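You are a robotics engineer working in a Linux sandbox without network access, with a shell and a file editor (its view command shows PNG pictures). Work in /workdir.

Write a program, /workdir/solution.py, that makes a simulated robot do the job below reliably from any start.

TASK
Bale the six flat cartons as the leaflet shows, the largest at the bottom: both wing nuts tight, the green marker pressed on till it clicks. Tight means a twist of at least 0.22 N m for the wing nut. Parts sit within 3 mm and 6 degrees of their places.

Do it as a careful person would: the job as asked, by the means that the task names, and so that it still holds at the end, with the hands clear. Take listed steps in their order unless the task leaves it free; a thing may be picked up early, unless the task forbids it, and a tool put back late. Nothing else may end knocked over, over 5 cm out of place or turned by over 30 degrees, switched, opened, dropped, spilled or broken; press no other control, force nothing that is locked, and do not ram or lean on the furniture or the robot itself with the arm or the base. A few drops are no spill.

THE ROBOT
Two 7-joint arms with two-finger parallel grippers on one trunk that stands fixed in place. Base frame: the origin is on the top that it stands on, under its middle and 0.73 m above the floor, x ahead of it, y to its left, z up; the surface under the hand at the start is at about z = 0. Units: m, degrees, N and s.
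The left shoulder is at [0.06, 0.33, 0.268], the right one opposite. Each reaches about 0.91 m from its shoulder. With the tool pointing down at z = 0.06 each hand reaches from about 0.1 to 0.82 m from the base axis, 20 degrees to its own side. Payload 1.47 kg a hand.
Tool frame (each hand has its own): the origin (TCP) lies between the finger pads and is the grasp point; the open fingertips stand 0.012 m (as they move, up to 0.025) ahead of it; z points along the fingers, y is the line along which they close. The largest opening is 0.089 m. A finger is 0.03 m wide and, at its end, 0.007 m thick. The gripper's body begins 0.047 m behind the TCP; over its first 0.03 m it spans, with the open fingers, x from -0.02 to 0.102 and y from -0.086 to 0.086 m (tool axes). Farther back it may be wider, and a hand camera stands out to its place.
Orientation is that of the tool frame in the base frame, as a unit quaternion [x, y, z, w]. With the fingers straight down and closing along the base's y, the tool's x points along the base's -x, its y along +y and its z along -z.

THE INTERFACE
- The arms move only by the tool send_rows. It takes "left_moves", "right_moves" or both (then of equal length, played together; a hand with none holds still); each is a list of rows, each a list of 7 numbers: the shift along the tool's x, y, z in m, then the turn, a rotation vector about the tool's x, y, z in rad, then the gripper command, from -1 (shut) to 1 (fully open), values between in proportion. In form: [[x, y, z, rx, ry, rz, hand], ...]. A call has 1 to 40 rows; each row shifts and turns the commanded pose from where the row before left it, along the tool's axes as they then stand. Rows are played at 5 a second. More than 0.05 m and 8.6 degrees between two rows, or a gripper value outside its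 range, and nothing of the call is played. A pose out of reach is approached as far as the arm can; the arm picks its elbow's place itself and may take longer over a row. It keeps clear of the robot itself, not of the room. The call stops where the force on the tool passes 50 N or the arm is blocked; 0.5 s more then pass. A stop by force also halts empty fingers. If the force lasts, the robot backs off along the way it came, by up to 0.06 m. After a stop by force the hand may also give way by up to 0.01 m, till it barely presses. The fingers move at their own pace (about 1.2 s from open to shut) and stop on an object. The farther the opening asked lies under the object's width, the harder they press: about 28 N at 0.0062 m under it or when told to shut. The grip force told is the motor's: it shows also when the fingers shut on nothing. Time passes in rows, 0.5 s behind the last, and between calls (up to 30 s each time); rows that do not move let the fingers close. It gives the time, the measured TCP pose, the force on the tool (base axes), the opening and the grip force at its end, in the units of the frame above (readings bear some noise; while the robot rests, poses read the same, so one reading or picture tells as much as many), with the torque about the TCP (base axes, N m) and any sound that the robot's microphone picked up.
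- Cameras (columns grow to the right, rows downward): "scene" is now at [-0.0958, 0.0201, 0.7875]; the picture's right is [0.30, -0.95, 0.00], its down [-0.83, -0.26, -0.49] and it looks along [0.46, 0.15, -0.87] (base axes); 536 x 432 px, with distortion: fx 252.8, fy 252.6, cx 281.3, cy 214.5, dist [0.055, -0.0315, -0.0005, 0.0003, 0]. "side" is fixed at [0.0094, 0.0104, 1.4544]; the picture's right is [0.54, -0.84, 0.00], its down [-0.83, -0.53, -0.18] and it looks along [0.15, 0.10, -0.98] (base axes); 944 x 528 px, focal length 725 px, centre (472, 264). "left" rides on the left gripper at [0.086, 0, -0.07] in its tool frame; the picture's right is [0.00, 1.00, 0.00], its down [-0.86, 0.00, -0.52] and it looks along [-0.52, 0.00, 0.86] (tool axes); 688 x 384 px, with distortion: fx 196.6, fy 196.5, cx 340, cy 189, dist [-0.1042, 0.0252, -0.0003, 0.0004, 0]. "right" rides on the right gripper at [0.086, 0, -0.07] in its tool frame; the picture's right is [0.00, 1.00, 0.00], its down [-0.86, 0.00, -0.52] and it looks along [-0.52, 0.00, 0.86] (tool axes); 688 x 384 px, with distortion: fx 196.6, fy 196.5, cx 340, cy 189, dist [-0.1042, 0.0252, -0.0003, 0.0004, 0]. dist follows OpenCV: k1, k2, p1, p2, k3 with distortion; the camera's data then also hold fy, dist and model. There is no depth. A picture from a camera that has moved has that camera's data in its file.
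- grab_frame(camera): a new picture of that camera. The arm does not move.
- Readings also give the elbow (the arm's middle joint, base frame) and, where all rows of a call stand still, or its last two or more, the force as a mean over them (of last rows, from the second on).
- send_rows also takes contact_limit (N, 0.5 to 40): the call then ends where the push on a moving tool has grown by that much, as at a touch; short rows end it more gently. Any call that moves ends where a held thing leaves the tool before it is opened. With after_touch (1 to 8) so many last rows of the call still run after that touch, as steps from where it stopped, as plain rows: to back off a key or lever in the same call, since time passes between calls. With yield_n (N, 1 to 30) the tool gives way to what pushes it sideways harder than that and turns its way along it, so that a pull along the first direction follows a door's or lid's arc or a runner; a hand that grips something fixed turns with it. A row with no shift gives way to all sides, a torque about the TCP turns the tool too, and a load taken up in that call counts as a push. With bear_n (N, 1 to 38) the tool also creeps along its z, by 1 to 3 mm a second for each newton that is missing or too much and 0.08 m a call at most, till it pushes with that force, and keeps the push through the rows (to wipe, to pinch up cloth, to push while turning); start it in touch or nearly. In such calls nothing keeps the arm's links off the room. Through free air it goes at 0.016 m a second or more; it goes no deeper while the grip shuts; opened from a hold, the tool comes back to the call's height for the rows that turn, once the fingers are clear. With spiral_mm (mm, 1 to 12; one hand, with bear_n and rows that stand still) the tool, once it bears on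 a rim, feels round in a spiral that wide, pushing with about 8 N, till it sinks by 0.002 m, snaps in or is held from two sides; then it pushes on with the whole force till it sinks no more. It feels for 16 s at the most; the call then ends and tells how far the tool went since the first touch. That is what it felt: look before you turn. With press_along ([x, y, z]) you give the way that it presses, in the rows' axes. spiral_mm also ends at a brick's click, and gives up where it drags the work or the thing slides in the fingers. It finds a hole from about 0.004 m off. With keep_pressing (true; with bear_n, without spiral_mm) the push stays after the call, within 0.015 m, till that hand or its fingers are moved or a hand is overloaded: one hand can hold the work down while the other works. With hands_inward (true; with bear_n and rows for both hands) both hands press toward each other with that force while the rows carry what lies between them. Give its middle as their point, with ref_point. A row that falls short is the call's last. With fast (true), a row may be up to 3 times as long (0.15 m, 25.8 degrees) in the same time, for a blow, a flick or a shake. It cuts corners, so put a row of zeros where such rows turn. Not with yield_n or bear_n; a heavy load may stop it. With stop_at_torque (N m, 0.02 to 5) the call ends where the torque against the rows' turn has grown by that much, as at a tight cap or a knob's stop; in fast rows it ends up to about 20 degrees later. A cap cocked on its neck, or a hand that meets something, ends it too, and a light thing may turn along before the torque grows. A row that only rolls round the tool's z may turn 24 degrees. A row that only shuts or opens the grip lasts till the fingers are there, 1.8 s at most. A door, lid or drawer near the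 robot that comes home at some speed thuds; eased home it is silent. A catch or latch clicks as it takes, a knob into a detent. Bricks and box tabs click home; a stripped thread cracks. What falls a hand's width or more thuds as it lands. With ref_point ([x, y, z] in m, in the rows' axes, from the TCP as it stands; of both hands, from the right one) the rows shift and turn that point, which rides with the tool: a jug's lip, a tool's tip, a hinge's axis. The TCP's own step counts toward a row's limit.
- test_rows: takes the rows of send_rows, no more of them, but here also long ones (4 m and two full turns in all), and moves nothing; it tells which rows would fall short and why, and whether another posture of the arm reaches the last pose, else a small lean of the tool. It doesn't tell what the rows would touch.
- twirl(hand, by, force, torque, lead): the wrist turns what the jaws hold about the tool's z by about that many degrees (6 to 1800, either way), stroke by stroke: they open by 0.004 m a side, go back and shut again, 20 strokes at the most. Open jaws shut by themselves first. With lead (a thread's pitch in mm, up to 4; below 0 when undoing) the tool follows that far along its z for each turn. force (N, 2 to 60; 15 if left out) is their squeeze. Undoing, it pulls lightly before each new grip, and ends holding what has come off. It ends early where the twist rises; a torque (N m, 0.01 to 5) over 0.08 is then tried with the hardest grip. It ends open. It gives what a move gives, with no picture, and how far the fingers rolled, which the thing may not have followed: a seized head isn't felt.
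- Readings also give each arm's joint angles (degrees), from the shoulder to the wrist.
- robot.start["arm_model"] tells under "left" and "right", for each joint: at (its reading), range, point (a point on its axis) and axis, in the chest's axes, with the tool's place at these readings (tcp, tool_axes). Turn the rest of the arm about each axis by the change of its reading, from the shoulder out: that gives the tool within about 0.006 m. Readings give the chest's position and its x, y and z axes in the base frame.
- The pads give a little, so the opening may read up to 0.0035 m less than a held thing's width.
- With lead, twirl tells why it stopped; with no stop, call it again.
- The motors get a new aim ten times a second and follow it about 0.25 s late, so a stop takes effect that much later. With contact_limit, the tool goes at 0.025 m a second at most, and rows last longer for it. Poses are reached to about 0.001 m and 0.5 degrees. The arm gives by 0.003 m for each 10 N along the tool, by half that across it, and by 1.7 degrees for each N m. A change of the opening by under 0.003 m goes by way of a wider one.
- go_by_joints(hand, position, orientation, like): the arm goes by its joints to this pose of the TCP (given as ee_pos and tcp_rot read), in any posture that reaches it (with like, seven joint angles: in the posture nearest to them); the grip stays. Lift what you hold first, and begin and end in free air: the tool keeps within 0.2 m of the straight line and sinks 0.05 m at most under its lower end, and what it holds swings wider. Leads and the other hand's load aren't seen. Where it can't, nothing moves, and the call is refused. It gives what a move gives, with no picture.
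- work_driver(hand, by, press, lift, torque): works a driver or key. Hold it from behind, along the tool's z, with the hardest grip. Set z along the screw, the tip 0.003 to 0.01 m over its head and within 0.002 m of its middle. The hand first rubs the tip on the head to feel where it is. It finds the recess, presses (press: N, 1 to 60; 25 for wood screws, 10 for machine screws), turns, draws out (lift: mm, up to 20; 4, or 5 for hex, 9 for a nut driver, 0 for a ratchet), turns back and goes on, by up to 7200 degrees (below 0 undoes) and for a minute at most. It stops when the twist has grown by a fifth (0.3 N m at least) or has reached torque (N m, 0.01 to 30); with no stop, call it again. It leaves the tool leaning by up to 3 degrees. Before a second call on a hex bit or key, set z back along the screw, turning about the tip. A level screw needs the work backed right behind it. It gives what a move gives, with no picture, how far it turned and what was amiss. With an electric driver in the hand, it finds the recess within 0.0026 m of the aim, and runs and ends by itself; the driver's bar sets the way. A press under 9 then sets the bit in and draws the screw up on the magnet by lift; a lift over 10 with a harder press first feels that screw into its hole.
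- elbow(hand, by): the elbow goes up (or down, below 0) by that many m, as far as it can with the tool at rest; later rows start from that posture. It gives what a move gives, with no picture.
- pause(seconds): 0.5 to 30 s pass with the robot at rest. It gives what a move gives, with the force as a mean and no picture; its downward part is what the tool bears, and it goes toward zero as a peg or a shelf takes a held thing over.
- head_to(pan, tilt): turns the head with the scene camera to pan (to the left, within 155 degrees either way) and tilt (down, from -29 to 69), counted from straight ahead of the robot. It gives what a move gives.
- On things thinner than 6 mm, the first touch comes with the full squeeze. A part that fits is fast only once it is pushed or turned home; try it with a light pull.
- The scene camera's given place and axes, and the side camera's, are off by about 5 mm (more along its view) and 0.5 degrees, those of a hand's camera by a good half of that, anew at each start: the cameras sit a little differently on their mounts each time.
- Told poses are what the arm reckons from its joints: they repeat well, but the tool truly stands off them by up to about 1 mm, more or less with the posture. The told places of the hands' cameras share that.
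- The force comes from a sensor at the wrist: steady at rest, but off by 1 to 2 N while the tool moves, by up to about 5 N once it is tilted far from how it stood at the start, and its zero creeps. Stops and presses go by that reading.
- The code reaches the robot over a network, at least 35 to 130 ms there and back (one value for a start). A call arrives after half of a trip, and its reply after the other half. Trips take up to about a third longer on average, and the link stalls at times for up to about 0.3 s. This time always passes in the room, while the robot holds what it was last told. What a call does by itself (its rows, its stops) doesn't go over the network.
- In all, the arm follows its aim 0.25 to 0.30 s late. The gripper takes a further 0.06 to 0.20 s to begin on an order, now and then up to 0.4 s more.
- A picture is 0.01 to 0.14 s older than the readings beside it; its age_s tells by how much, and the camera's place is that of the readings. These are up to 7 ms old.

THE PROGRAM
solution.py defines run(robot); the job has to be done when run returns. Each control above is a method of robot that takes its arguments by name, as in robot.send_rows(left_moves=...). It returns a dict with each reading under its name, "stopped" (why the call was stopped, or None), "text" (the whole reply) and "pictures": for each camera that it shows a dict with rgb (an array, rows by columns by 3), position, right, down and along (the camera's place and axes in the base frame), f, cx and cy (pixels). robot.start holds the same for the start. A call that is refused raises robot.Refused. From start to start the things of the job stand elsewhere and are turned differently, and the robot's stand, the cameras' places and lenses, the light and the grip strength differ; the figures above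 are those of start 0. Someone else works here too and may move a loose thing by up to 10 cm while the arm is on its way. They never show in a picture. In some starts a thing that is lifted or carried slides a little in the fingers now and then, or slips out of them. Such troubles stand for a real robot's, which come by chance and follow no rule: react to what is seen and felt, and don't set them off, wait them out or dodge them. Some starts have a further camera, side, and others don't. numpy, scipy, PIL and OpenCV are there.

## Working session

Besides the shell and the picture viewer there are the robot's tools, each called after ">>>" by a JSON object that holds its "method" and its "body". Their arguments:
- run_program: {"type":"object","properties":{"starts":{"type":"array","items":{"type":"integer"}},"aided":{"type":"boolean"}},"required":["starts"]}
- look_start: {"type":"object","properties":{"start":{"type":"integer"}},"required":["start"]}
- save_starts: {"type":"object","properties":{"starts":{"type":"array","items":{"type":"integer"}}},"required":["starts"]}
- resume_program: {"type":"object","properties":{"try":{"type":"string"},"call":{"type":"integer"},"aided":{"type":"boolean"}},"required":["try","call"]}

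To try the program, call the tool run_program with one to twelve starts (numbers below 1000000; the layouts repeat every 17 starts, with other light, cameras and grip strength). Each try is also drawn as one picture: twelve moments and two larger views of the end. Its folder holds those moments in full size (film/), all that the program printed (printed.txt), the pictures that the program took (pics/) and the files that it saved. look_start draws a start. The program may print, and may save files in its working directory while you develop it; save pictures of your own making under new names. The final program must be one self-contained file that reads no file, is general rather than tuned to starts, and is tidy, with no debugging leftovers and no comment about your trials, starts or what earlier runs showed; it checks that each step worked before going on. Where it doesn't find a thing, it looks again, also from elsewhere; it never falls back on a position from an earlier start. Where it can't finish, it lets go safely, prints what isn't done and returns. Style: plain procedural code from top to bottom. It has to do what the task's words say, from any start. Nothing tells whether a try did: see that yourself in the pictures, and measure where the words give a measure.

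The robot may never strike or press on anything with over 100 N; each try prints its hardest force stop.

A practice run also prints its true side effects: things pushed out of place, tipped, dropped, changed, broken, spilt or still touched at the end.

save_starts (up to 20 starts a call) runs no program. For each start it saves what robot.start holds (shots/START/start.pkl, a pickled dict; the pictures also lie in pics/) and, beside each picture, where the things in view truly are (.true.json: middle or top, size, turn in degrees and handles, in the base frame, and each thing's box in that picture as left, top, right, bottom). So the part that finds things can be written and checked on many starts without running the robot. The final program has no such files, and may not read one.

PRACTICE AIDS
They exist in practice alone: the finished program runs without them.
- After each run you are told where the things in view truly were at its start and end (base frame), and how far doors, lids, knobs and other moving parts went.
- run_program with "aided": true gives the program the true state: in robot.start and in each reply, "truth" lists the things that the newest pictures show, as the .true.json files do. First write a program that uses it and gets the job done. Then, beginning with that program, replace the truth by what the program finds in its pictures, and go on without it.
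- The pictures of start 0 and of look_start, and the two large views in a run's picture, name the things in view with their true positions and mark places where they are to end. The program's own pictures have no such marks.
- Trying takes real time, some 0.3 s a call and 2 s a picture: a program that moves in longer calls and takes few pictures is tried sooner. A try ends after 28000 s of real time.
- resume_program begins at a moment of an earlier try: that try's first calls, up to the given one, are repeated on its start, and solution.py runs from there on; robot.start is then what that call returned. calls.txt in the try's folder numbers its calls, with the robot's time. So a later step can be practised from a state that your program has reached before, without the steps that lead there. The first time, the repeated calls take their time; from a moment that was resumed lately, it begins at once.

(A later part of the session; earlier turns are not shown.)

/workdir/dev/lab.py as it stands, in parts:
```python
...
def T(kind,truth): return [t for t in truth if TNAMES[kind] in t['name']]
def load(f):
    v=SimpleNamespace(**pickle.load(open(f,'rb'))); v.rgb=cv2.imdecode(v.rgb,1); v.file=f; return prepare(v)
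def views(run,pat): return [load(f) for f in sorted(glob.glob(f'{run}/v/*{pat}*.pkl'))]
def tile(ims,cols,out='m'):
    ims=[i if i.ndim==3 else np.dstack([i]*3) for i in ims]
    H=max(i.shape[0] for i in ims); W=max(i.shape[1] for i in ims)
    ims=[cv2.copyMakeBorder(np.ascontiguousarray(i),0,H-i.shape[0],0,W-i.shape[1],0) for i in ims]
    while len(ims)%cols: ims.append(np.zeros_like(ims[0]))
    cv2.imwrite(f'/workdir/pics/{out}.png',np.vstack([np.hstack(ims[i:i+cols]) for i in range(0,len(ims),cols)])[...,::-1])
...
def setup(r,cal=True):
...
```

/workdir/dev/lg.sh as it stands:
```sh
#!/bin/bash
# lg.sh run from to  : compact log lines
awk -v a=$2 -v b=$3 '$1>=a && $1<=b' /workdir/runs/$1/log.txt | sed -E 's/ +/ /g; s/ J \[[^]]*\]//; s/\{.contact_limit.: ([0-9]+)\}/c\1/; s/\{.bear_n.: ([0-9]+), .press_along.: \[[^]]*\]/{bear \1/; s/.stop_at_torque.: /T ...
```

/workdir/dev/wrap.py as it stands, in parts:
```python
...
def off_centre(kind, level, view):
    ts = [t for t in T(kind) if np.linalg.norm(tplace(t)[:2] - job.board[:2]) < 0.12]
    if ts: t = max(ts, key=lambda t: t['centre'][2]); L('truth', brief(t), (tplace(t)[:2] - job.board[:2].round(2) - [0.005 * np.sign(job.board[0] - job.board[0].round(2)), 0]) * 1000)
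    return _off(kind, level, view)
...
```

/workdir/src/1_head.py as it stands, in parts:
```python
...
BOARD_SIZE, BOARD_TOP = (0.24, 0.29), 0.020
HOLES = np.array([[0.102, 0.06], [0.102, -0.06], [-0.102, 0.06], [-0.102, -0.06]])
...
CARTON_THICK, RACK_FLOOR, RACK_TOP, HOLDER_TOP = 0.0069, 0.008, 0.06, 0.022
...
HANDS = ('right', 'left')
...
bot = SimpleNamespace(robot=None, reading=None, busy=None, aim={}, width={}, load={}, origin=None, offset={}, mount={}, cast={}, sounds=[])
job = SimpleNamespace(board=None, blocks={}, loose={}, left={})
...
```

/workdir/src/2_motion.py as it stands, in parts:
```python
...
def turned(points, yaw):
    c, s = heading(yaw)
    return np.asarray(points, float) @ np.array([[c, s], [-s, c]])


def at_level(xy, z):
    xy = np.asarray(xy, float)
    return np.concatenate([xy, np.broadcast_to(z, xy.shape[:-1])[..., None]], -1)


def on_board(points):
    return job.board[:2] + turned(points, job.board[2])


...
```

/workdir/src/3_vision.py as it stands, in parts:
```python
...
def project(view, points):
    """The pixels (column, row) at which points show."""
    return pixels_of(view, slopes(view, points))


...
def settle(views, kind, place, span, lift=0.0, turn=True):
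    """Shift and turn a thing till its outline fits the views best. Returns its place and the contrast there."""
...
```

```bash
cd /workdir && grep -nE "square_carton|push_edge|off_centre|truth \(\[0\.[23].*\) \[" runs/029_start1/log.txt | grep -v "<.*push" | sed -E 's/ +/ /g' | cut -c1-160 | head -120
```

```text
262: 201 413.3 > square_carton large 0.02
265: 205 418.2 look 39 square_carton_large
266: 205 418.2 > off_centre large 0.02
267: 205 418.2 truth ([0.312, 0.103, 0.024], -90.0, 0) [-3. 3.]
268: 205 418.2 < off_centre [-0.0029 0.002 0.004 ]
269: 205 418.2 > push_edge large 0.02 [-1. -0.] 0.0 -0.0
277: 212 429.3 > push_edge large 0.02 [0. 1.] 0.045 0.0
284: 218 438.4 > push_edge large 0.02 [0. 1.] -0.045 0.0
297: 232 470.4 look 40 square_carton_large
298: 232 470.4 > off_centre large 0.02
299: 232 470.4 truth ([0.314, 0.098, 0.024], -91.0, 0) [-1. -2.]
300: 232 470.4 < off_centre [-0.0004 -0.0046 -0.0024]
301: 232 470.4 > push_edge large 0.02 [-0. -1.] 0.045 0.002
309: 239 480.3 > push_edge large 0.02 [-0. -1.] -0.045 0.002
318: 249 500.4 look 41 square_carton_large
319: 249 500.4 > off_centre large 0.02
320: 249 500.4 truth ([0.313, 0.104, 0.024], -90.0, 0) [-2. 4.]
321: 249 500.4 < off_centre [-0.001 0.0024 0.0033]
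322: 249 500.4 > push_edge large 0.02 [0. 1.] 0.045 0.0
330: 256 510.6 > push_edge large 0.02 [0. 1.] -0.045 0.0
339: 266 530.9 look 42 square_carton_large
340: 266 530.9 > off_centre large 0.02
341: 266 530.9 truth ([0.313, 0.101, 0.024], -90.0, 0) [-2. 1.]
342: 266 530.9 < off_centre [-0.0021 -0.0019 0.0003]
343: 266 530.9 > push_edge large 0.02 [-1. -0.] 0.0 -0.0
353: 277 547.7 look 43 square_carton_large
354: 277 547.7 > off_centre large 0.02
355: 277 547.7 truth ([0.316, 0.101, 0.024], -90.0, 0) [1. 1.]
356: 277 547.7 < off_centre [ 0.0018 -0.0014 0.0009]
384: 297 587.5 > square_carton large 0.0269
387: 301 592.4 look 46 square_carton_large
388: 301 592.4 > off_centre large 0.0269
389: 301 592.4 truth ([0.311, 0.098, 0.031], -90.0, 0) [-4. -2.]
390: 301 592.4 < off_centre [-0.0034 -0.0034 -0.0023]
391: 301 592.4 > push_edge large 0.0269 [-1. -0.] 0.0 -0.0
399: 308 603.3 > push_edge large 0.0269 [-0. -1.] 0.045 -0.0
406: 314 612.8 > push_edge large 0.0269 [-0. -1.] -0.045 -0.0
415: 324 632.9 look 47 square_carton_large
416: 324 632.9 > off_centre large 0.0269
417: 324 632.9 truth ([0.313, 0.098, 0.031], -90.0, 0) [-2. -2.]
418: 324 632.9 < off_centre [-0.0013 -0.0025 -0.0023]
419: 324 632.9 > push_edge large 0.0269 [-0. -1.] 0.045 0.002
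427: 331 642.9 > push_edge large 0.0269 [-0. -1.] -0.045 0.002
436: 341 663.6 look 48 square_carton_large
437: 341 663.6 > off_centre large 0.0269
438: 341 663.6 truth ([0.313, 0.101, 0.031], -90.0, 0) [-2. 1.]
439: 341 663.6 < off_centre [-0.0019 0.0028 0.0018]
440: 341 663.6 > push_edge large 0.0269 [-1. -0.] 0.0 -0.0
448: 348 674.6 > push_edge large 0.0269 [0. 1.] 0.045 0.0
455: 354 684.1 > push_edge large 0.0269 [0. 1.] -0.045 -0.0002499999999999985
468: 368 715.5 look 49 square_carton_large
469: 368 715.5 > off_centre large 0.0269
470: 368 715.5 truth ([0.313, 0.098, 0.031], -90.0, 0) [-2. -2.]
471: 368 715.5 < off_centre [-0.0018 -0.0035 -0.0028]
472: 368 715.5 > push_edge large 0.0269 [-0. -1.] 0.045 0.002
480: 375 727.1 > push_edge large 0.0269 [-0. -1.] -0.045 0.0022499999999999985
490: 386 749.1 look 50 square_carton_large
491: 386 749.1 > off_centre large 0.0269
492: 386 749.1 truth ([0.312, 0.103, 0.031], -90.0, 0) [-3. 3.]
493: 386 749.1 < off_centre [-0.0021 0.002 0.0026]
516: 403 786.3 > square_carton medium 0.0338
520: 408 792.5 look 52 square_carton_medium
521: 408 792.5 > off_centre medium 0.0338
522: 408 792.5 truth ([0.308, 0.098, 0.038], -90.0, 0) [-7. -2.]
523: 408 792.5 < off_centre [-0.0078 -0.0019 -0.0025]
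524: 408 792.5 > push_edge medium 0.0338 [-1. -0.] 0.0 -0.0
532: 415 803.3 > push_edge medium 0.0338 [-0. -1.] 0.045 -0.0
539: 421 812.2 > push_edge medium 0.0338 [-0. -1.] -0.045 -0.0
550: 433 835.4 look 53 square_carton_medium
551: 433 835.4 > off_centre medium 0.0338
552: 433 835.4 truth ([0.314, 0.099, 0.038], -90.0, 0) [-1. -1.]
553: 433 835.4 < off_centre [-0.0013 -0.0014 -0.001 ]
574: 448 865.3 > square_carton medium 0.0407
577: 452 870.0 look 55 square_carton_medium
578: 452 870.0 > off_centre medium 0.0407
579: 452 870.0 truth ([0.308, 0.097, 0.044], -90.0, 0) [-7. -3.]
580: 452 870.0 < off_centre [-0.0061 -0.0023 -0.0025]
581: 452 870.0 > push_edge medium 0.0407 [-1. -0.] 0.0 -0.0
589: 459 881.0 > push_edge medium 0.0407 [-0. -1.] 0.045 -0.0
596: 465 890.0 > push_edge medium 0.0407 [-0. -1.] -0.045 -0.0
605: 475 910.2 look 56 square_carton_medium
606: 475 910.2 > off_centre medium 0.0407
607: 475 910.2 truth ([0.314, 0.099, 0.044], -90.0, 0) [-1. -1.]
608: 475 910.2 < off_centre [-0.0013 -0.0016 -0.0019]
609: 475 910.2 > push_edge medium 0.0407 [-0. -1.] 0.045 0.0016250000000000014
617: 482 919.6 > push_edge medium 0.0407 [-0. -1.] -0.045 0.0018750000000000017
627: 493 941.1 look 57 square_carton_medium
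628: 493 941.1 > off_centre medium 0.0407
629: 493 941.1 truth ([0.315, 0.101, 0.044], -90.0, 0) [0. 1.]
630: 493 941.1 < off_centre [-0.0006 0. 0.0001]
651: 508 972.8 > square_carton small 0.0476
654: 512 977.5 look 59 square_carton_small
655: 512 977.5 > off_centre small 0.0476
656: 512 977.5 truth ([0.307, 0.102, 0.051], -90.0, 0) [-8. 2.]
657: 512 977.5 < off_centre [-0.0075 0.0014 0.0023]
658: 512 977.5 > push_edge small 0.0476 [-1. -0.] 0.0 -0.0
666: 519 989.3 > push_edge small 0.0476 [0. 1.] 0.045 0.0
673: 525 998.3 > push_edge small 0.0476 [0. 1.] -0.045 0.0
684: 537 1019.9 look 60 square_carton_small
685: 537 1019.9 > off_centre small 0.0476
686: 537 1019.9 truth ([0.313, 0.098, 0.051], -91.0, 0) [-2. -2.]
687: 537 1019.9 < off_centre [-0.0006 -0.003 -0.0019]
688: 537 1019.9 > push_edge small 0.0476 [-0. -1.] 0.045 0.002
696: 544 1029.5 > push_edge small 0.0476 [-0. -1.] -0.045 0.0018750000000000017
705: 554 1041.3 look 61 square_carton_small
706: 554 1041.3 > off_centre small 0.0476
707: 554 1041.3 truth ([0.312, 0.104, 0.051], -90.0, 0) [-3. 4.]
708: 554 1041.3 < off_centre [-0.0019 0.0038 0.0034]
709: 554 1041.3 > push_edge small 0.0476 [-1. -0.] 0.0 -0.0
717: 561 1052.1 > push_edge small 0.0476 [0. 1.] 0.045 0.0
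724: 567 1060.9 > push_edge small 0.0476 [0. 1.] -0.045 0.00012499999999999838
733: 577 1072.6 look 62 square_carton_small
734: 577 1072.6 > off_centre small 0.0476
735: 577 1072.6 truth ([0.315, 0.1, 0.051], -90.0, 0) [0. 0.]
736: 577 1072.6 < off_centre [ 0.001 -0.0004 -0.0004]
758: 593 1108.2 > square_carton small 0.05450000000000001
761: 597 1112.9 look 64 square_carton_small
762: 597 1112.9 > off_centre small 0.05450000000000001
763: 597 1112.9 truth ([0.309, 0.1, 0.058], -90.0, 0) [-6. 0.]
764: 597 1112.9 < off_centre [-0.0039 0.0001 0.0009]
```

```bash
cd /workdir && dev/lg.sh 029_start0 195 225 220
```

```text
 195 335.7 . r 4 c3 [0.3591, 0.0157, 0.048] a [-180, 0, 0] w 0.0 F [-0.1, 0.6, -0.1] Mz 0.0 
 196 337.1 . r 5 c5 [0.3597, 0.0356, 0.0481] a [-180, 0, 0] w 0.0 F [-0.3, 0.5, -0.2] Mz 0.0 
 197 338.8 . r 1 [0.3592, 0.0316, 0.0479] a [-180, 0, 0] w 0.0 F [-0.3, 0.8, 0.0] Mz 0.0 
 198 339.6 . r 1 [0.3594, 0.0319, 0.0786] a [-180, 0, 0] w 0.0 F [0.0, 0.8, 0.3] Mz -0.01 
 198 340.5 > push_edge large 0.02 [-0. -1.] -0.045 -0.0
 200 340.5 . r 29 [0.2693, 0.0157, 0.0635] a [0, 0, 0] w 0.0 F [-0.2, 0.6, -0.1] Mz 0.01 
 200 347.1 chose right [0.27 0.0339 0.0463 0.0732 0. 0. ] 0 room 0.0110 strain 0.73
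 201 347.1 . r 4 c3 [0.2691, 0.0148, 0.0485] a [0, 0, 0] w 0.0 F [-0.2, 0.8, 0.1] Mz 0.01 
 202 348.5 . r 6 c5 [0.2687, 0.0356, 0.0485] a [0, 0, 0] w 0.0 F [-0.2, 0.8, -0.1] Mz 0.0 
 203 350.3 . r 1 [0.2698, 0.0316, 0.0483] a [0, 0, 0] w 0.0 F [-0.1, 0.8, 0.0] Mz 0.0 
 204 351.1 . r 1 [0.2696, 0.0316, 0.0782] a [0, 0, 0] w 0.0 F [-0.1, 0.6, -0.2] Mz 0.0 
 206 352.0 . r 26 [0.2743, 0.1525, 0.213] a [180, 0, 0] w 0.0888 F [-0.3, 0.7, -0.1] Mz 0.0 
 206 359.1 chose right [ 0.2748 0.1504 0.21 180.0732 0. 0. ] 0.0888 room 0.1368 strain 0.48
 208 360.1 look 34 square_carton_large
 208 360.1 > off_centre large 0.02
 208 360.1 truth ([0.314, 0.152, 0.024], -90.0, 0) [-1. 2.]
 208 360.1 < off_centre [-0.0001 0.0009 0.002 ]
 208 360.1 > lay_carton large 0.0269
 208 360.1 > take large
 208 360.1 ! take Trouble('no hand can get there')
 208 360.1 ! lay_carton Trouble('no hand can get there')
 208 360.1 > search large
 209 360.1 . r 16 [0.3494, -0.2691, 0.3321] a [-90, 0, 0] w 0.0888 F [-0.1, 1.0, 0.0] Mz 0.0 
 211 365.2 look 35 search_large
 212 365.2 . r 8 [0.3492, -0.0679, 0.3326] a [-90, 0, 0] w 0.0888 F [-0.2, 0.7, -0.1] Mz 0.0 
 214 368.8 look 36 search_large
 215 368.8 . r 8 [0.3498, 0.1315, 0.3325] a [-90, 0, 0] w 0.0888 F [0.0, 0.8, 0.0] Mz 0.01 
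 217 372.1 look 37 search_large
 218 372.1 . r 23 [0.2385, -0.5686, 0.3317] a [159, 0, 0] w 0.0888 F [0.0, 0.8, -0.2] Mz 0.01 
 219 377.4 . l 28 [0.3502, 0.2179, 0.3302] a [90, 0, 0] w 0.0888 F [-0.1, 0.4, 0.3] Mz 0.0 
 221 384.7 look 38 search_large
 222 384.7 . l 8 [0.3501, 0.4392, 0.3287] a [90, 0, 0] w 0.0888 F [0.2, 0.3, -0.1] Mz 0.0 
 224 388.1 look 39 search_large
 225 388.1 . l 14 [0.2851, 0.519, 0.3296] a [180, 0, 0] w 0.0888 F [0.5, 0.6, -0.1] Mz 0.0 
```

```bash
cd /workdir && dev/lg.sh 029_start1 205 268 200; grep -n "board \[" runs/029_start1/log.txt | cut -c1-300;  grep -nE "stock large|chose left" runs/029_start0/log.txt | cut -c1-300 | head; dev/lg.sh 029_start0 160 176 220
```

```text
 205 418.2 look 39 square_carton_large
 205 418.2 > off_centre large 0.02
 205 418.2 truth ([0.312, 0.103, 0.024], -90.0, 0) [-3. 3.]
 205 418.2 < off_centre [-0.0029 0.002 0.004 ]
 205 418.2 > push_edge large 0.02 [-1. -0.] 0.0 -0.0
 206 418.2 . l 1 [0.2739, 0.0965, 0.2106] a [180, 0, 0] w 0.0 F [0.4, 0.1, -0.1] Mz -0.01 
 208 420.4 . l 14 [0.1968, 0.0977, 0.0634] a [90, 0, 0] w 0.0 F [0.1, -0.1, 0.3] Mz -0.01 
 208 424.0 chose left [ 0.2185 0.0994 0.0463 -270.0947 0. 0. ] 0 room 0.0103 strain 0.80
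 209 424.0 . l 5 c3 [0.1973, 0.0975, 0.0471] a [90, 0, 0] w 0.0 F [0.2, 0.2, 0.1] Mz -0.01 
 210 425.7 . l 6 c5 [0.218, 0.0978, 0.0469] a [90, 0, 0] w 0.0 F [-0.3, 0.2, 0.3] Mz 0.0 
 211 427.6 . l 1 [0.2142, 0.0973, 0.0471] a [90, 0, 0] w 0.0 F [0.3, -0.1, -0.1] Mz -0.01 
 212 428.4 . l 1 [0.2139, 0.0976, 0.0778] a [90, 0, 0] w 0.0 F [0.5, -0.1, 0.1] Mz -0.01 
 212 429.3 > push_edge large 0.02 [0. 1.] 0.045 0.0
 214 429.3 . l 17 [0.3597, 0.2339, 0.0627] a [180, 0, 0] w 0.0 F [0.4, -0.2, 0.1] Mz 0.0 
 214 433.5 chose left [ 0.3601 0.2156 0.0463 179.9053 0. 0. ] 0 room 0.0110 strain 0.65
 215 433.5 . l 4 c3 [0.3599, 0.2337, 0.0473] a [180, 0, 0] w 0.0 F [0.3, 0.0, 0.4] Mz -0.01 
 216 435.0 . l 5 c5 [0.3598, 0.2135, 0.0474] a [180, 0, 0] w 0.0 F [0.4, 0.2, 0.3] Mz -0.01 
 217 436.6 . l 1 [0.359, 0.2176, 0.0474] a [180, 0, 0] w 0.0 F [0.2, -0.1, 0.1] Mz -0.01 
 218 437.5 . l 1 [0.36, 0.218, 0.0775] a [180, 0, 0] w 0.0 F [0.4, 0.2, -0.1] Mz -0.01 
 218 438.4 > push_edge large 0.02 [0. 1.] -0.045 0.0
 219 438.4 . l 16 [0.2385, 0.5687, 0.3306] a [-107, 0, 0] w 0.0 F [0.1, -0.1, 0.1] Mz -0.01 
 220 442.3 . r 1 [0.2417, -0.5684, 0.3293] a [67, 0, 0] w 0.0 F [-0.1, 0.0, -0.7] Mz -0.01 
 222 443.8 . r 40 [0.2665, 0.1107, 0.1065] a [-32, 0, 0] w 0.0 F [-0.2, -0.3, -1.0] Mz 0.0 
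 223 452.6 . r 7 [0.2711, 0.2377, 0.064] a [0, 0, 0] w 0.0 F [-0.2, 0.0, -1.0] Mz 0.0 
 224 454.6 . r 0 elbow [0.2711, 0.2374, 0.0644] a [0, 0, 0] w 0.0 F [0.0, -0.2, -1.1] Mz 0.0 
 224 456.4 chose right [ 0.2701 0.2158 0.0463 -0.0947 0. 0. ] 0 room 0.0110 strain 0.67
 225 456.4 . r 5 c3 [0.2715, 0.2379, 0.0478] a [0, 0, 0] w 0.0 F [-0.2, -0.1, -0.8] Mz 0.01 
 226 458.1 . r 6 c5 [0.2714, 0.2171, 0.0467] a [0, 0, 0] w 0.0 F [-0.1, 0.0, -1.2] Mz -0.01 
 227 460.0 . r 1 [0.2708, 0.2214, 0.0469] a [0, 0, 0] w 0.0 F [-0.2, 0.1, -1.0] Mz 0.0 
 228 460.8 . r 1 [0.2713, 0.2205, 0.0762] a [0, 0, 0] w 0.0 F [-0.2, 0.0, -1.0] Mz 0.0 
 230 461.7 . r 28 [0.2765, 0.1012, 0.2103] a [180, 0, 0] w 0.089 F [-0.3, 0.1, -1.1] Mz 0.0 
 230 469.3 chose right [ 0.275 0.0993 0.21 179.9053 0. 0. ] 0.0888 room 0.1699 strain 0.43
 232 470.4 look 40 square_carton_large
 232 470.4 > off_centre large 0.02
 232 470.4 truth ([0.314, 0.098, 0.024], -91.0, 0) [-1. -2.]
 232 470.4 < off_centre [-0.0004 -0.0046 -0.0024]
 232 470.4 > push_edge large 0.02 [-0. -1.] 0.045 0.002
 233 470.4 . r 1 [0.2763, 0.1013, 0.2102] a [-180, 0, 0] w 0.0 F [-0.4, -0.1, -1.1] Mz -0.01 
 235 472.6 . r 9 [0.3606, -0.0338, 0.0635] a [180, 0, 0] w 0.0 F [-0.1, 0.1, -0.9] Mz 0.0 
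 235 475.2 chose right [ 0.3598 -0.0154 0.0463 -180.0947 0. 0. ] 0 room 0.0110 strain 0.49
 236 475.2 . r 5 c3 [0.3604, -0.0332, 0.0461] a [-180, 0, 0] w 0.0 F [-0.1, 0.1, -1.0] Mz 0.0 
 237 476.9 . r 5 c5 [0.3607, -0.0127, 0.0465] a [-180, 0, 0] w 0.0 F [-0.1, -0.1, -1.1] Mz -0.01 
 238 478.6 . r 1 [0.3613, -0.0175, 0.0464] a [180, 0, 0] w 0.0 F [-0.1, 0.0, -0.8] Mz -0.01 
 239 479.4 . r 1 [0.36, -0.0179, 0.0766] a [180, 0, 0] w 0.0 F [-0.3, 0.1, -0.9] Mz -0.02 
 239 480.3 > push_edge large 0.02 [-0. -1.] -0.045 0.002
 241 480.3 . r 29 [0.271, -0.0337, 0.0622] a [0, 0, 0] w 0.0 F [-0.1, 0.3, -0.8] Mz -0.01 
 241 487.2 chose right [ 0.2698 -0.0152 0.0463 -0.0947 0. 0. ] 0 room 0.0110 strain 0.76
 242 487.2 . r 4 c3 [0.2708, -0.0327, 0.0468] a [0, 0, 0] w 0.0 F [-0.2, 0.1, -0.7] Mz -0.01 
 243 488.7 . r 5 c5 [0.2706, -0.0132, 0.0463] a [0, 0, 0] w 0.0 F [-0.2, -0.1, -0.9] Mz -0.01 
 244 490.3 . r 1 [0.2704, -0.0176, 0.0462] a [0, 0, 0] w 0.0 F [-0.1, 0.2, -1.0] Mz 0.0 
 245 491.2 . r 1 [0.2707, -0.0184, 0.0768] a [0, 0, 0] w 0.0 F [-0.1, -0.1, -1.4] Mz -0.01 
 247 492.1 . r 26 [0.2754, 0.1018, 0.211] a [180, 0, 0] w 0.089 F [0.1, 0.0, -1.0] Mz 0.0 
 247 499.2 chose right [ 0.275 0.0993 0.21 179.9053 0. 0. ] 0.0888 room 0.1699 strain 0.43
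 249 500.4 look 41 square_carton_large
 249 500.4 > off_centre large 0.02
 249 500.4 truth ([0.313, 0.104, 0.024], -90.0, 0) [-2. 4.]
 249 500.4 < off_centre [-0.001 0.0024 0.0033]
 249 500.4 > push_edge large 0.02 [0. 1.] 0.045 0.0
 250 500.4 . r 1 [0.2756, 0.1016, 0.2108] a [180, 0, 0] w 0.0 F [-0.1, -0.1, -1.0] Mz -0.01 
 252 502.6 . r 9 [0.3608, 0.2376, 0.0627] a [180, 0, 0] w 0.0 F [0.1, 0.0, -1.3] Mz -0.01 
 252 505.4 chose right [ 0.3601 0.2156 0.0463 179.9053 0. 0. ] 0 room 0.0110 strain 0.68
 253 505.4 . r 5 c3 [0.3603, 0.237, 0.0469] a [180, 0, 0] w 0.0 F [0.1, 0.0, -0.9] Mz 0.0 
 254 507.0 . r 5 c5 [0.3613, 0.2172, 0.0472] a [180, 0, 0] w 0.0 F [0.0, -0.2, -1.1] Mz -0.01 
 255 508.7 . r 1 [0.3606, 0.2214, 0.0469] a [180, 0, 0] w 0.0 F [0.1, -0.1, -1.0] Mz 0.0 
 256 509.6 . r 1 [0.3612, 0.2216, 0.077] a [180, 0, 0] w 0.0 F [0.1, -0.2, -0.8] Mz -0.01 
 256 510.6 > push_edge large 0.02 [0. 1.] -0.045 0.0
 258 510.6 . r 29 [0.271, 0.237, 0.062] a [0, 0, 0] w 0.0 F [-0.1, -0.3, -1.2] Mz 0.01 
 258 517.3 chose right [ 0.2701 0.2158 0.0463 -0.0947 0. 0. ] 0 room 0.0110 strain 0.67
 259 517.3 . r 4 c3 [0.2708, 0.2374, 0.0473] a [0, 0, 0] w 0.0 F [0.2, -0.2, -1.1] Mz -0.01 
 260 518.8 . r 5 c5 [0.2704, 0.2176, 0.0465] a [0, 0, 0] w 0.0 F [-0.1, -0.1, -1.2] Mz 0.0 
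 261 520.5 . r 1 [0.2707, 0.2215, 0.0467] a [0, 0, 0] w 0.0 F [0.1, -0.2, -1.1] Mz 0.0 
 262 521.3 . r 1 [0.2707, 0.2208, 0.0763] a [0, 0, 0] w 0.0 F [-0.2, -0.4, -1.3] Mz -0.01 
 264 522.2 . r 28 [0.2759, 0.101, 0.2104] a [-180, 0, 0] w 0.0883 F [-0.3, -0.3, -1.1] Mz -0.01 
 264 529.8 chose right [ 0.275 0.0993 0.21 179.9053 0. 0. ] 0.0888 room 0.1699 strain 0.43
 266 530.9 look 42 square_carton_large
 266 530.9 > off_centre large 0.02
 266 530.9 truth ([0.313, 0.101, 0.024], -90.0, 0) [-2. 1.]
 266 530.9 < off_centre [-0.0021 -0.0019 0.0003]
 266 530.9 > push_edge large 0.02 [-1. -0.] 0.0 -0.0
 267 530.9 . r 1 [0.2757, 0.1009, 0.2102] a [180, 0, 0] w 0.0 F [0.0, -0.5, -1.1] Mz -0.01 
58:  68   125.1    board [ 0.315   0.0992 -0.0947] offsets {'right': array([0.0009, 0.0016, 0.0003]), 'left': array([-0.0009, -0.0016,  0.001 ])} leaflets [array([ 0.6152, -0.6834, -0.3   ]), array([0.5642, 0.1934, 1.1   ])] ([0.563, 0.194, 0.133], -89.0, 0)
62:  70   126.9    stock large [array([0.3132, 0.5155, 0.4   ]), array([ 0.3132,  0.4512, -0.7   ])] [array([-1.8, -6.5,  0.4]), array([-1.8, -2.8, -0.7])]
119: 108   205.5        chose left [ 0.2205 -0.112   0.06   75.      0.      0.    ] 0.032 room 0.0135 strain 0.50
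131: 116   216.1        chose left [ 0.2129  0.0903  0.1025 15.      0.1656  0.0947] 0.0161 room 0.0134 strain 0.72
152: 129   232.6        chose left [  0.268   -0.1597   0.06   150.       0.       0.    ] 0.032 room 0.0135 strain 0.50
164: 137   244.2        chose left [  0.4167   0.2106   0.1021 240.      -0.11     0.0637] 0.0161 room 0.0131 strain 0.54
185: 150   262.8        chose left [  0.2203  -0.16     0.06   120.       0.       0.    ] 0.032 room 0.0135 strain 0.58
197: 158   273.3        chose left [  0.4169   0.0906   0.1018 120.       0.0449  -0.0779] 0.0161 room 0.0128 strain 0.48
213: 168   284.8        chose left [  0.3132   0.4512   0.187  179.3      0.       0.    ] 0.028 room 0.0146 strain 0.73
231: 182   313.2      chose left [  0.2748   0.1504   0.21   180.0732   0.       0.    ] 0.0888 room 0.1368 strain 0.73
289: 233   397.8      stock large [array([0.3129, 0.5162, 0.    ])] [array([-2.1, -5.8,  0. ])]
 160 274.3 look 30 fit_leftpost
 160 274.3 > held post 0.05677513242729122
 160 274.3 truth held ([0.418, 0.087, 0.085], 90.0, 0) [-3.4324 0.6303 0.3 ] -29.7
 160 274.3 < held -0.002582514314441161
 161 274.3 . l 1 [0.4171, 0.0913, 0.085] a [120, 0, 0] w 0.0161 F [0.3, -0.1, -0.1] Mz 0.01 
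 162 275.3 . l 8 c3 [0.417, 0.0912, 0.06] a [120, 0, 0] w 0.0161 F [0.0, -0.1, 0.6] Mz 0.0 row 8 (left hand): TOUCH by as much as w 
 163 277.6 . l 1 [0.4169, 0.0913, 0.0599] a [120, 0, 0] w 0.0343 F [0.2, -0.1, 0.1] Mz 0.0 
 164 278.8 . l 2 [0.4165, 0.0913, 0.1101] a [120, 0, 0] w 0.0343 F [-0.1, 0.3, -0.4] Mz 0.0 
 166 280.9 look 31 set_post_
 166 280.9 > locate post [0.4169 0.0906 0. ]
 166 280.9 truth ([0.417, 0.09, 0.043], 90.0, 0) score 0.36 err [-0.8 1.1 -0. ]
 166 280.9 < locate [0.4162 0.0911 0. ]
 166 280.9 > lay_carton large 0.02
 166 280.9 > take large
 168 280.9 . l 14 [0.3124, 0.4495, 0.2587] a [180, 0, 0] w 0.0276 F [0.1, 0.7, -0.1] Mz -0.01 
 168 284.8 chose left [ 0.3132 0.4512 0.187 179.3 0. 0. ] 0.028 room 0.0146 strain 0.73
 170 285.8 look 32 take_large
 170 285.8 > locate large [ 0.3132 0.4512 -0.7 ]
 170 285.8 truth ([0.315, 0.454, 0.098], 0.0, 92) score 0.24 err [-1.1 -3. -1.2]
 170 285.8 < locate [ 0.3139 0.451 -1.2 ]
 171 285.8 . l 1 [0.3146, 0.4484, 0.2335] a [179, 0, 0] w 0.0276 F [0.1, 0.3, 0.0] Mz -0.01 
 172 287.3 . l 12 c5 [0.3139, 0.4486, 0.1873] a [179, 0, 0] w 0.0276 F [0.1, 0.4, 0.1] Mz 0.0 
 173 290.3 . l 1 [0.3138, 0.4503, 0.1871] a [180, -1, 0] w 0.0077 F [0.1, 4.8, 0.4] Mz 0.33 
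 173 291.8 < take ('left', np.float64(0.18717513242729122))
 174 291.8 . l 4 [0.3139, 0.4489, 0.2474] a [179, 0, 0] w 0.0067 F [-0.3, 0.2, -0.4] Mz -0.01 
 175 293.2 . l 20 [0.3617, 0.1485, 0.2705] a [90, 40, 0] w 0.0067 F [0.8, -0.4, -0.5] Mz -0.04 
 176 297.8 . l 2 [0.3497, 0.1489, 0.2196] a [90, 40, 0] w 0.0067 F [0.2, -0.1, -0.9] Mz -0.02 
```

```bash
cd /workdir && cat dev/lab.py dev/t5.py dev/v1.py; ls runs/*/v/*square* | wc -l; ls runs/*/v/*square* | cut -d/ -f2 | uniq -c
```

```text
import pickle,glob,sys,os,time,json
exec(''.join(open(f).read() for f in sorted(glob.glob('/workdir/src/*.py'))))
np.set_printoptions(precision=3,suppress=True,linewidth=200)
for h in HANDS: bot.mount[h]=np.zeros(6); bot.offset[h]=np.zeros(3)
TNAMES = {'post': 'guide post', 'bar': 'press bar', 'nut': 'wing nut', 'marker': 'bale marker', 'large': 'large flat', 'medium': 'medium flat', 'small': 'small flat', 'leaflet': 'leaflet'}
def T(kind,truth): return [t for t in truth if TNAMES[kind] in t['name']]
def load(f):
    v=SimpleNamespace(**pickle.load(open(f,'rb'))); v.rgb=cv2.imdecode(v.rgb,1); v.file=f; return prepare(v)
def views(run,pat): return [load(f) for f in sorted(glob.glob(f'{run}/v/*{pat}*.pkl'))]
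def tile(ims,cols,out='m'):
    ims=[i if i.ndim==3 else np.dstack([i]*3) for i in ims]
    H=max(i.shape[0] for i in ims); W=max(i.shape[1] for i in ims)
    ims=[cv2.copyMakeBorder(np.ascontiguousarray(i),0,H-i.shape[0],0,W-i.shape[1],0) for i in ims]
    while len(ims)%cols: ims.append(np.zeros_like(ims[0]))
    cv2.imwrite(f'/workdir/pics/{out}.png',np.vstack([np.hstack(ims[i:i+cols]) for i in range(0,len(ims),cols)])[...,::-1])
def poly(im,v,pts,col=(255,0,255),sc=1,closed=True):
    pts=np.asarray(pts,float); q=np.vstack([np.linspace(a,b,12) for a,b in zip(pts,np.roll(pts,-1,0))][:None if closed else -1])
    cv2.polylines(im,[np.round(((project(v,q)+.5)*sc-.5)*16).astype(np.int32)],False,col,1,cv2.LINE_AA,4)
def drawblock(im,v,b,col=(255,0,255),sc=1):
    c=b[:2]+turned(np.array([[1,1],[1,-1],[-1,-1],[-1,1]])*b[3:5]/2,b[2])
    poly(im,v,at_level(c,0),col,sc); poly(im,v,at_level(c,b[5]),col,sc)
    for p in c: poly(im,v,[[*p,0],[*p,b[5]]],col,sc)
RUNS=sorted(glob.glob('/workdir/runs/026_*'))+sorted(glob.glob('/workdir/runs/025_*'))
def alltruth(vs): return list({(t['name'],tuple(np.round(np.array(t['centre'])/0.004))):t for v in vs for t in v.truth}.values())
def boardof(tr): return np.r_[np.mean([t['centre'][:2] for t in T('post',tr)],0)+[.07,.285],0]

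def tplace(t,k):
    p=np.array([*t['centre'][:2],t['yaw']])
    if k=='leaflet': p[2]+=90; p[:2]-=0.0765*heading(p[2])
    if k=='large' and abs(t['tilt']-92)<1.5: p[1]-=0.003
    return p
def setup(r,cal=True):
    for h in HANDS: bot.mount[h]=np.zeros(6); bot.offset[h]=np.zeros(3)
    vs=views(r,'survey')[:5]; rk=views(r,'rack')[:3]; tr=alltruth(vs+rk); B=boardof(tr); balance(vs); job.blocks.clear()
    job.blocks['robot']=[block(xy, 0, (0.11, 0.11), 0.3) for xy in (*SHOULDER.values(), (0, 0))]; job.blocks['wall']=[block((B[0]+.52,0),0,(0.2,3),1)]
    fix_board(B+[0.003,-0.002,0.3]); bs={}
    if cal:
        for h in HANDS:
            cv=views(r,'calibrate_'+h); bot.offset[h]=cv[0].offset*[0,0,1]; bs[h]=(fit_mount(h,cv+[v for v in vs+rk if v.hand==h])-B,0)
        for h in HANDS: bot.offset[h][:2]=bs[h][0][:2]
    fix_board(B)
    return vs,rk,tr,B,bs
exec(open('/workdir/dev/lab.py').read())
def edges(kind,level,view):
    half=np.array(CARTONS[kind])/2; out=[]
    outward=np.arange(-0.015,0.011 if kind=='large' else 0.03,0.00025)
    for side,along in PUSHES:
        side=np.array(side); tang=side[::-1]**2
        cells=grid(outward+half@side**2,along+np.linspace(-0.02,0.02,21))@np.array([side,tang])
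        prof=sample(shade(view,COLOURS[kind]),project(view,at_level(on_board(cells),level+CARTON_THICK))).mean(1)
        slope=-ndimage.gaussian_filter1d(prof,5,order=1)/0.25
        out.append((outward[slope.argmax()]*1000,slope.max()))
    return np.array(out)
PUSHES=[((1,0),0),((-1,0),0),((0,1),0.045),((0,1),-0.045),((0,-1),0.045),((0,-1),-0.045)]
for r in RUNS[-3:]:
    vs,rk,tr,B,bs=setup(r)
    for v in views(r,'square'):
        k=v.file.split('carton_')[1][:-4]
        t=max([t for t in T(k,v.truth) if t['tilt']<20],key=lambda t:t['centre'][2]); d=(tplace(t,k)-B)*[1000,1000,1]
        lev=BOARD_TOP+round((t['centre'][2]-.0235)/CARTON_THICK)*CARTON_THICK
        e=edges(k,lev,v); ex=np.array([d[0],-d[0],d[1],d[1],-d[1],-d[1]])
        print(r[-2:],k[:3],d.round(1),(e[:,0]-ex).round(1),e[:,1].round(2))
exec(open('/workdir/dev/lab.py').read())
r=sys.argv[1]; vs=[]
for p in sys.argv[3:]: vs+=views('/workdir/runs/'+r,p)
print([os.path.basename(v.file) for v in vs])
tile([v.rgb for v in vs],int(sys.argv[2]))
66
      7 023_start1
     12 025_start11
     12 025_start2
      1 025_start6
     13 029_start0
     21 029_start1
```

```bash
cd /workdir && cat > dev/t7.py <<'EOF'
exec(open('/workdir/dev/lab.py').read())
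def restore(v):
    bot.mount[v.hand]=v.mount; bot.offset[v.hand]=v.offset; bot.cast.update(v.cast); job.board=v.board
if __name__=='__main__':
  ims=[]
  for r in sys.argv[1:]:
    for v in views('/workdir/runs/'+r,'square'):
        restore(v); k=v.file.split('carton_')[1][:-4]
        B=np.r_[.315 if job.board[0]>.29 else .265, round(job.board[1]/.05)*.05,0]
        t=max([t for t in T(k,v.truth) if t['tilt']<20],key=lambda t:t['centre'][2]); d=(np.array(t['centre'][:2])-B[:2])*1000
        lev=BOARD_TOP+round((t['centre'][2]-.0235)/CARTON_THICK)*CARTON_THICK
        o=off_centre(k,lev,v)*1000; a=np.array([o[0],o[1:].mean()])
        b,s=settle([v],'board',job.board,0.004); db=(b-job.board)*[1000,1000,1]
        print(r[-2:],v.hand[0],k[:3],d.round(1),'abs',(a-d).round(1),'board',db.round(1),'%.2f'%s,'rel',(a-db[:2]-d).round(1))
        if len(ims)<2: ims.append(cv2.resize(v.rgb,None,fx=1.5,fy=1.5))
  tile(ims,1)
EOF
python dev/t7.py 029_start0 029_start1
```

```text
t0 l lar [-3. -1.] abs [ 0.5 -0.7] board [ 0.7 -0.5  0. ] 0.53 rel [-0.2 -0.2]
t0 r lar [-1.  2.] abs [ 0.9 -0.6] board [0.2 0.5 0. ] 0.52 rel [ 0.6 -1.1]
t0 l lar [-4. -1.] abs [ 0.8 -0.3] board [ 0.5 -0.3  0. ] 0.53 rel [ 0.3 -0.1]
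t0 r lar [ 1. -1.] abs [ 0.4 -0.2] board [0.  0.3 0.1] 0.52 rel [ 0.4 -0.5]
t0 l med [-7.  1.] abs [-0.6 -0.2] board [ 1.  -0.3 -0.1] 0.53 rel [-1.6  0.1]
t0 r med [-1.  1.] abs [-0.8 -0.1] board [0.5 0.  0.1] 0.52 rel [-1.3 -0.1]
t0 r med [2. 1.] abs [-0.5  0.1] board [0.5 0.3 0.1] 0.52 rel [-1.  -0.1]
t0 l med [-15.   1.] abs [ 7.1 -0.6] board [ 0.7 -0.3  0. ] 0.52 rel [ 6.4 -0.3]
t0 r med [0. 1.] abs [-0.5 -0.6] board [0.  0.  0.1] 0.52 rel [-0.5 -0.6]
t0 l sma [-4.  6.] abs [ 1.1 -0.1] board [ 0.7 -0.3 -0.2] 0.52 rel [0.4 0.2]
t0 r sma [ 0. -0.] abs [0.6 0.2] board [0.5 0.3 0.2] 0.53 rel [ 0.1 -0.1]
t0 l sma [-4.  7.] abs [ 1.9 -2.4] board [ 0.3  0.  -0.2] 0.49 rel [ 1.6 -2.4]
t0 r sma [-2. -0.] abs [0.6 0.2] board [0.5 0.3 0.1] 0.51 rel [ 0.1 -0.1]
t1 l lar [-3.  3.] abs [0.1 0. ] board [-0.5  0.3  0. ] 0.48 rel [ 0.6 -0.2]
t1 r lar [-1. -2.] abs [ 0.6 -1.5] board [-1.  -0.5  0.3] 0.42 rel [ 1.6 -1. ]
t1 r lar [-2.  4.] abs [ 1.  -1.2] board [ 0.2 -0.3  0.3] 0.51 rel [ 0.8 -0.9]
t1 r lar [-2.  1.] abs [-0.1 -1.8] board [ 0.  -0.8  0.3] 0.51 rel [-0.1 -1.1]
t1 r lar [1. 1.] abs [ 0.8 -1.3] board [ 0.  -0.3  0.2] 0.52 rel [ 0.8 -1. ]
t1 l lar [-4. -2.] abs [ 0.6 -0.8] board [ 0.  -0.5 -0. ] 0.49 rel [ 0.6 -0.3]
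t1 l lar [-2. -2.] abs [ 0.8 -0.4] board [ 0. -1.  0.] 0.48 rel [0.8 0.6]
t1 l lar [-2.  1.] abs [0.1 1.3] board [-0.5  0.8 -0.1] 0.48 rel [0.6 0.5]
t1 r lar [-2. -2.] abs [ 0.3 -1.1] board [-1.  -0.5  0.3] 0.43 rel [ 1.3 -0.6]
t1 r lar [-3.  3.] abs [ 0.9 -0.7] board [-0.5 -0.5  0.3] 0.51 rel [ 1.4 -0.2]
t1 l med [-7. -2.] abs [-0.8 -0.2] board [ 0.  -0.8 -0.2] 0.49 rel [-0.8  0.6]
t1 l med [-1. -1.] abs [-0.3 -0.2] board [ 0.  -0.3 -0.2] 0.50 rel [-0.3  0.1]
t1 l med [-7. -3.] abs [0.9 0.6] board [ 0.   0.  -0.2] 0.49 rel [0.9 0.6]
t1 l med [-1. -1.] abs [-0.3 -0.8] board [ 0.  -0.5 -0.3] 0.50 rel [-0.3 -0.3]
t1 l med [0. 1.] abs [-0.6 -0.9] board [ 0.5 -0.8 -0.2] 0.49 rel [-1.1 -0.2]
t1 l sma [-8.  2.] abs [ 0.5 -0.2] board [ 0.  -0.5 -0.2] 0.50 rel [0.5 0.3]
t1 r sma [-2. -2.] abs [ 1.4 -0.4] board [-0.2 -0.3  0.4] 0.51 rel [ 1.6 -0.2]
t1 r sma [-3.  4.] abs [ 1.1 -0.4] board [-0.5 -0.3  0.3] 0.51 rel [ 1.6 -0.2]
t1 r sma [0. 0.] abs [ 1.  -0.4] board [-0.5 -0.3  0.2] 0.51 rel [ 1.5 -0.1]
t1 l sma [-6.  0.] abs [2.1 0.5] board [ 0.2  0.  -0.2] 0.48 rel [1.9 0.5]
t1 l sma [-1.  1.] abs [ 0.9 -0.2] board [ 0.3  0.3 -0.2] 0.48 rel [ 0.6 -0.4]
```

View /workdir/pics/m.png

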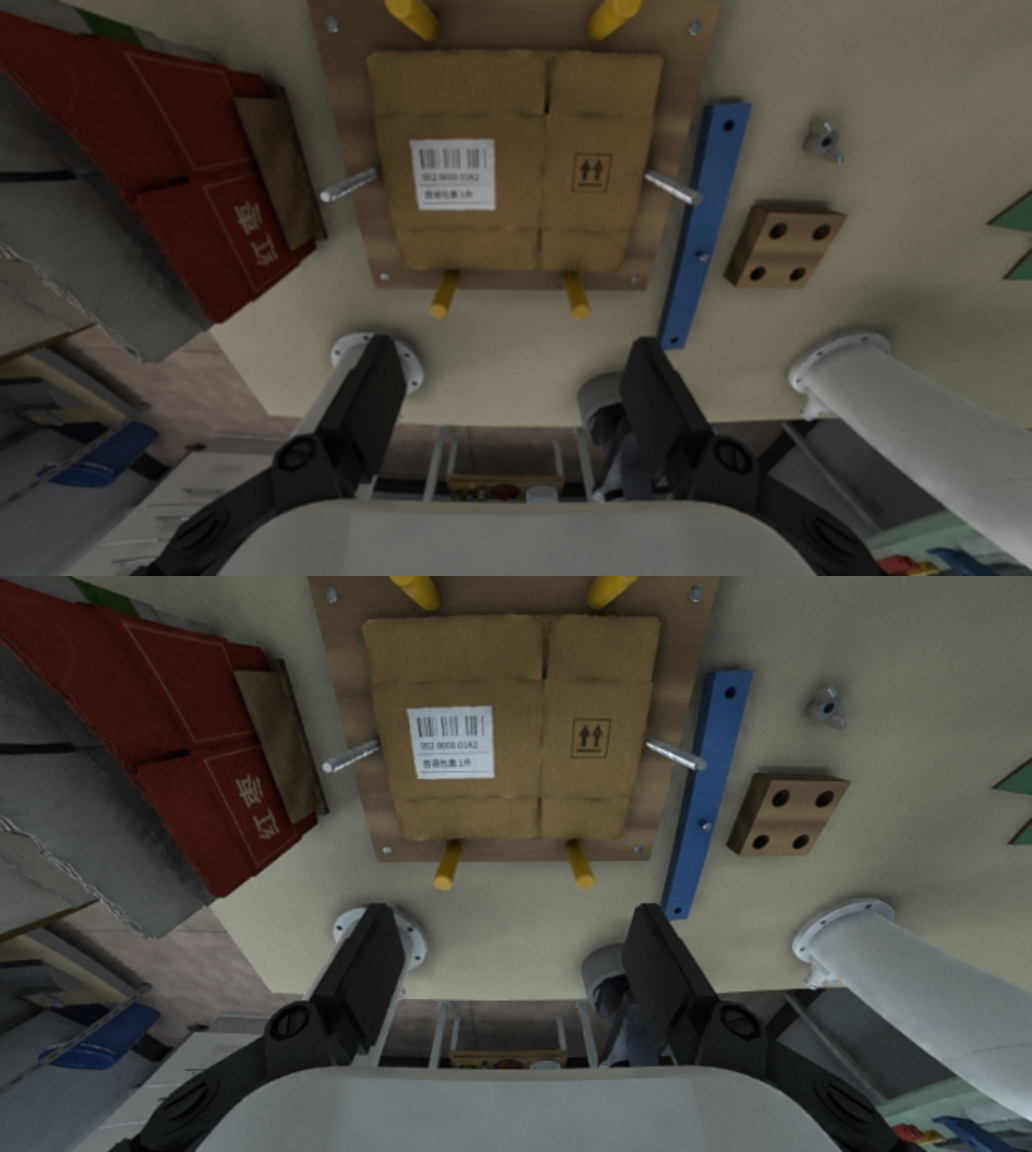

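```bash
cd /workdir && cat > dev/t8.py <<'EOF'
exec(open('/workdir/dev/lab.py').read())
out=[]
for r in sorted(glob.glob('/workdir/runs/026_*')):
    vs,rk,tr,B,bs=setup(r,False); B=np.r_[B[:2].round(3),0]
    for h in HANDS:
        cv=views(r,'calibrate_'+h); bot.offset[h]=cv[0].offset*[0,0,1]; S=[]
        for view in cv+[v for v in vs+rk if v.hand==h]:
            for hole in HOLES:
                place, score = settle([view], 'hole', np.r_[on_board(hole), 0], 0.012)
                if score > 0.12:
                    S.append((SimpleNamespace(**{k:getattr(view,k) for k in ('hand','position','right','down','along','f','fy','cx','cy','dist','place')}), hole, project(view, at_level(place[:2], BOARD_TOP))))
        out.append((r,h,B,bot.offset[h].copy(),S))
pickle.dump(out,open('/workdir/dev/sight.pkl','wb'))
EOF
python dev/t8.py
cat > dev/t9.py <<'EOF'
exec(open('/workdir/dev/lab.py').read())
D=pickle.load(open('/workdir/dev/sight.pkl','rb'))
def fitv(h,B,S,tilt,hw):
    def misses(values):
        bot.mount[h]=values[:6]; R=Rotation.from_rotvec([values[9],values[10],0]).as_matrix(); res=[values[:6]/np.repeat([0.015,0.04],3),values[9:]/tilt]
        for view,hole,pixel in S:
            p=at_level(values[6:8]+turned(hole,values[8]),BOARD_TOP); p=view.place[:3]+R@(p-view.place[:3])
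            res.append((project(view,p)-pixel)*(hw if view.place[2]>.25 else 1))
        return np.concatenate(res)
    r=least_squares(misses,np.r_[np.zeros(6),B,0,0],x_scale=[0.001]*8+[0.1,.001,.001],loss='cauchy',f_scale=0.7)
    return (r.x[6:8]-B[:2])*1000,r.x[8],np.degrees(r.x[9:]),np.median(np.abs(r.fun[8:]))
E=[]
for r,h,B,off,S in D:
    bot.offset[h]=off
    a=fitv(h,B,S,1e-6,1); b=fitv(h,B,S,0.02,1); c=fitv(h,B,S,1e-6,0.2)
    print(r[-2:],h[0],len(S),'dz %.1f'%(off[2]*1000),'now',a[0].round(1),'%.2f'%a[3],'tilt',b[0].round(1),b[2].round(2),'%.2f'%b[3],'low',c[0].round(1)); E.append([a[0],b[0],c[0]])
E=np.array(E); print('mean',E.mean(0),'rms',np.sqrt((E**2).mean(0)))
EOF
python dev/t9.py
```

```text
17 r 21 dz 0.4 now [-0.9 -1.8] 0.14 tilt [-0.5 -1.5] [-0.08  0.12] 0.16 low [-0.9 -1.8]
17 l 32 dz -0.1 now [0.3 0.5] 0.17 tilt [0.6 0.8] [-0.12  0.09] 0.16 low [0.3 0.5]
18 r 21 dz 0.5 now [-0.6 -0.8] 0.17 tilt [-0.9 -0.7] [-0.03 -0.08] 0.16 low [-0.6 -0.8]
18 l 32 dz 0.3 now [ 0.9 -0.4] 0.16 tilt [ 1.2 -0.1] [-0.1   0.07] 0.16 low [ 1.  -0.3]
19 r 21 dz 0.2 now [1.  0.5] 0.11 tilt [1.  0.7] [-0.08  0.  ] 0.12 low [1.  0.5]
19 l 32 dz -0.6 now [-1.6  0.8] 0.18 tilt [-1.4  0.7] [0.05 0.08] 0.16 low [-1.6  0.9]
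20 r 21 dz -0.1 now [-0.3  1.2] 0.13 tilt [-0.   1.2] [-0.   0.1] 0.14 low [-0.3  1.2]
20 l 32 dz 0.4 now [ 0.4 -0.9] 0.14 tilt [ 0.2 -1.3] [ 0.13 -0.04] 0.16 low [ 0.4 -1. ]
21 r 21 dz 0.1 now [-0.8  0.8] 0.21 tilt [-0.4  0.9] [-0.04  0.11] 0.20 low [-0.8  0.8]
21 l 32 dz 0.3 now [ 0.4 -2. ] 0.16 tilt [ 0.4 -2. ] [ 0.02 -0.01] 0.16 low [ 0.4 -2. ]
22 r 22 dz 0.0 now [0.2 1. ] 0.17 tilt [0. 1.] [ 0.   -0.04] 0.17 low [0.2 0.9]
22 l 32 dz 0.5 now [ 0.8 -1.2] 0.13 tilt [ 0.5 -1.4] [ 0.06 -0.07] 0.12 low [ 0.8 -1.2]
23 r 18 dz -0.4 now [0.7 0.5] 0.15 tilt [0.9 0.7] [-0.06  0.09] 0.18 low [0.6 0.6]
23 l 34 dz 0.4 now [-0.5 -2.5] 0.17 tilt [-0.2 -2.2] [-0.11  0.1 ] 0.18 low [-0.5 -2.5]
24 r 22 dz -0.2 now [ 0.3 -2.1] 0.16 tilt [ 0.5 -1.8] [-0.1   0.07] 0.15 low [ 0.3 -2.1]
24 l 32 dz -0.2 now [0.3 0. ] 0.18 tilt [0.4 0.5] [-0.15  0.02] 0.19 low [0.3 0.1]
25 r 21 dz 0.2 now [ 1.2 -0.9] 0.14 tilt [ 1.2 -1.1] [ 0.07 -0.01] 0.13 low [ 1.2 -0.9]
25 l 32 dz 0.3 now [1.  0.9] 0.16 tilt [0.9 0.7] [ 0.06 -0.03] 0.17 low [1.  0.9]
26 r 22 dz 0.2 now [-0.6  1.1] 0.16 tilt [-0.2  1.4] [-0.1   0.11] 0.19 low [-0.6  1.1]
26 l 32 dz 0.2 now [-0.7 -1.1] 0.13 tilt [-0.4 -0.9] [-0.06  0.08] 0.13 low [-0.7 -1.1]
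27 r 21 dz 0.6 now [0.4 1.8] 0.19 tilt [0.2 2.1] [-0.08 -0.05] 0.20 low [0.4 1.8]
27 l 32 dz -1.3 now [-0.9  0.8] 0.30 tilt [-0.6  1.2] [-0.14  0.08] 0.29 low [-0.9  0.9]
28 r 24 dz 0.3 now [0.6 0.8] 0.11 tilt [0.2 1.2] [-0.15 -0.13] 0.13 low [0.6 0.8]
28 l 30 dz 0.3 now [-0.2 -1. ] 0.10 tilt [-0.4 -1. ] [ 0.   -0.06] 0.10 low [-0.2 -1. ]
mean [[ 0.046 -0.163]
 [ 0.129 -0.035]
 [ 0.052 -0.151]] rms [[0.738 1.204]
 [0.667 1.236]
 [0.732 1.211]]
```

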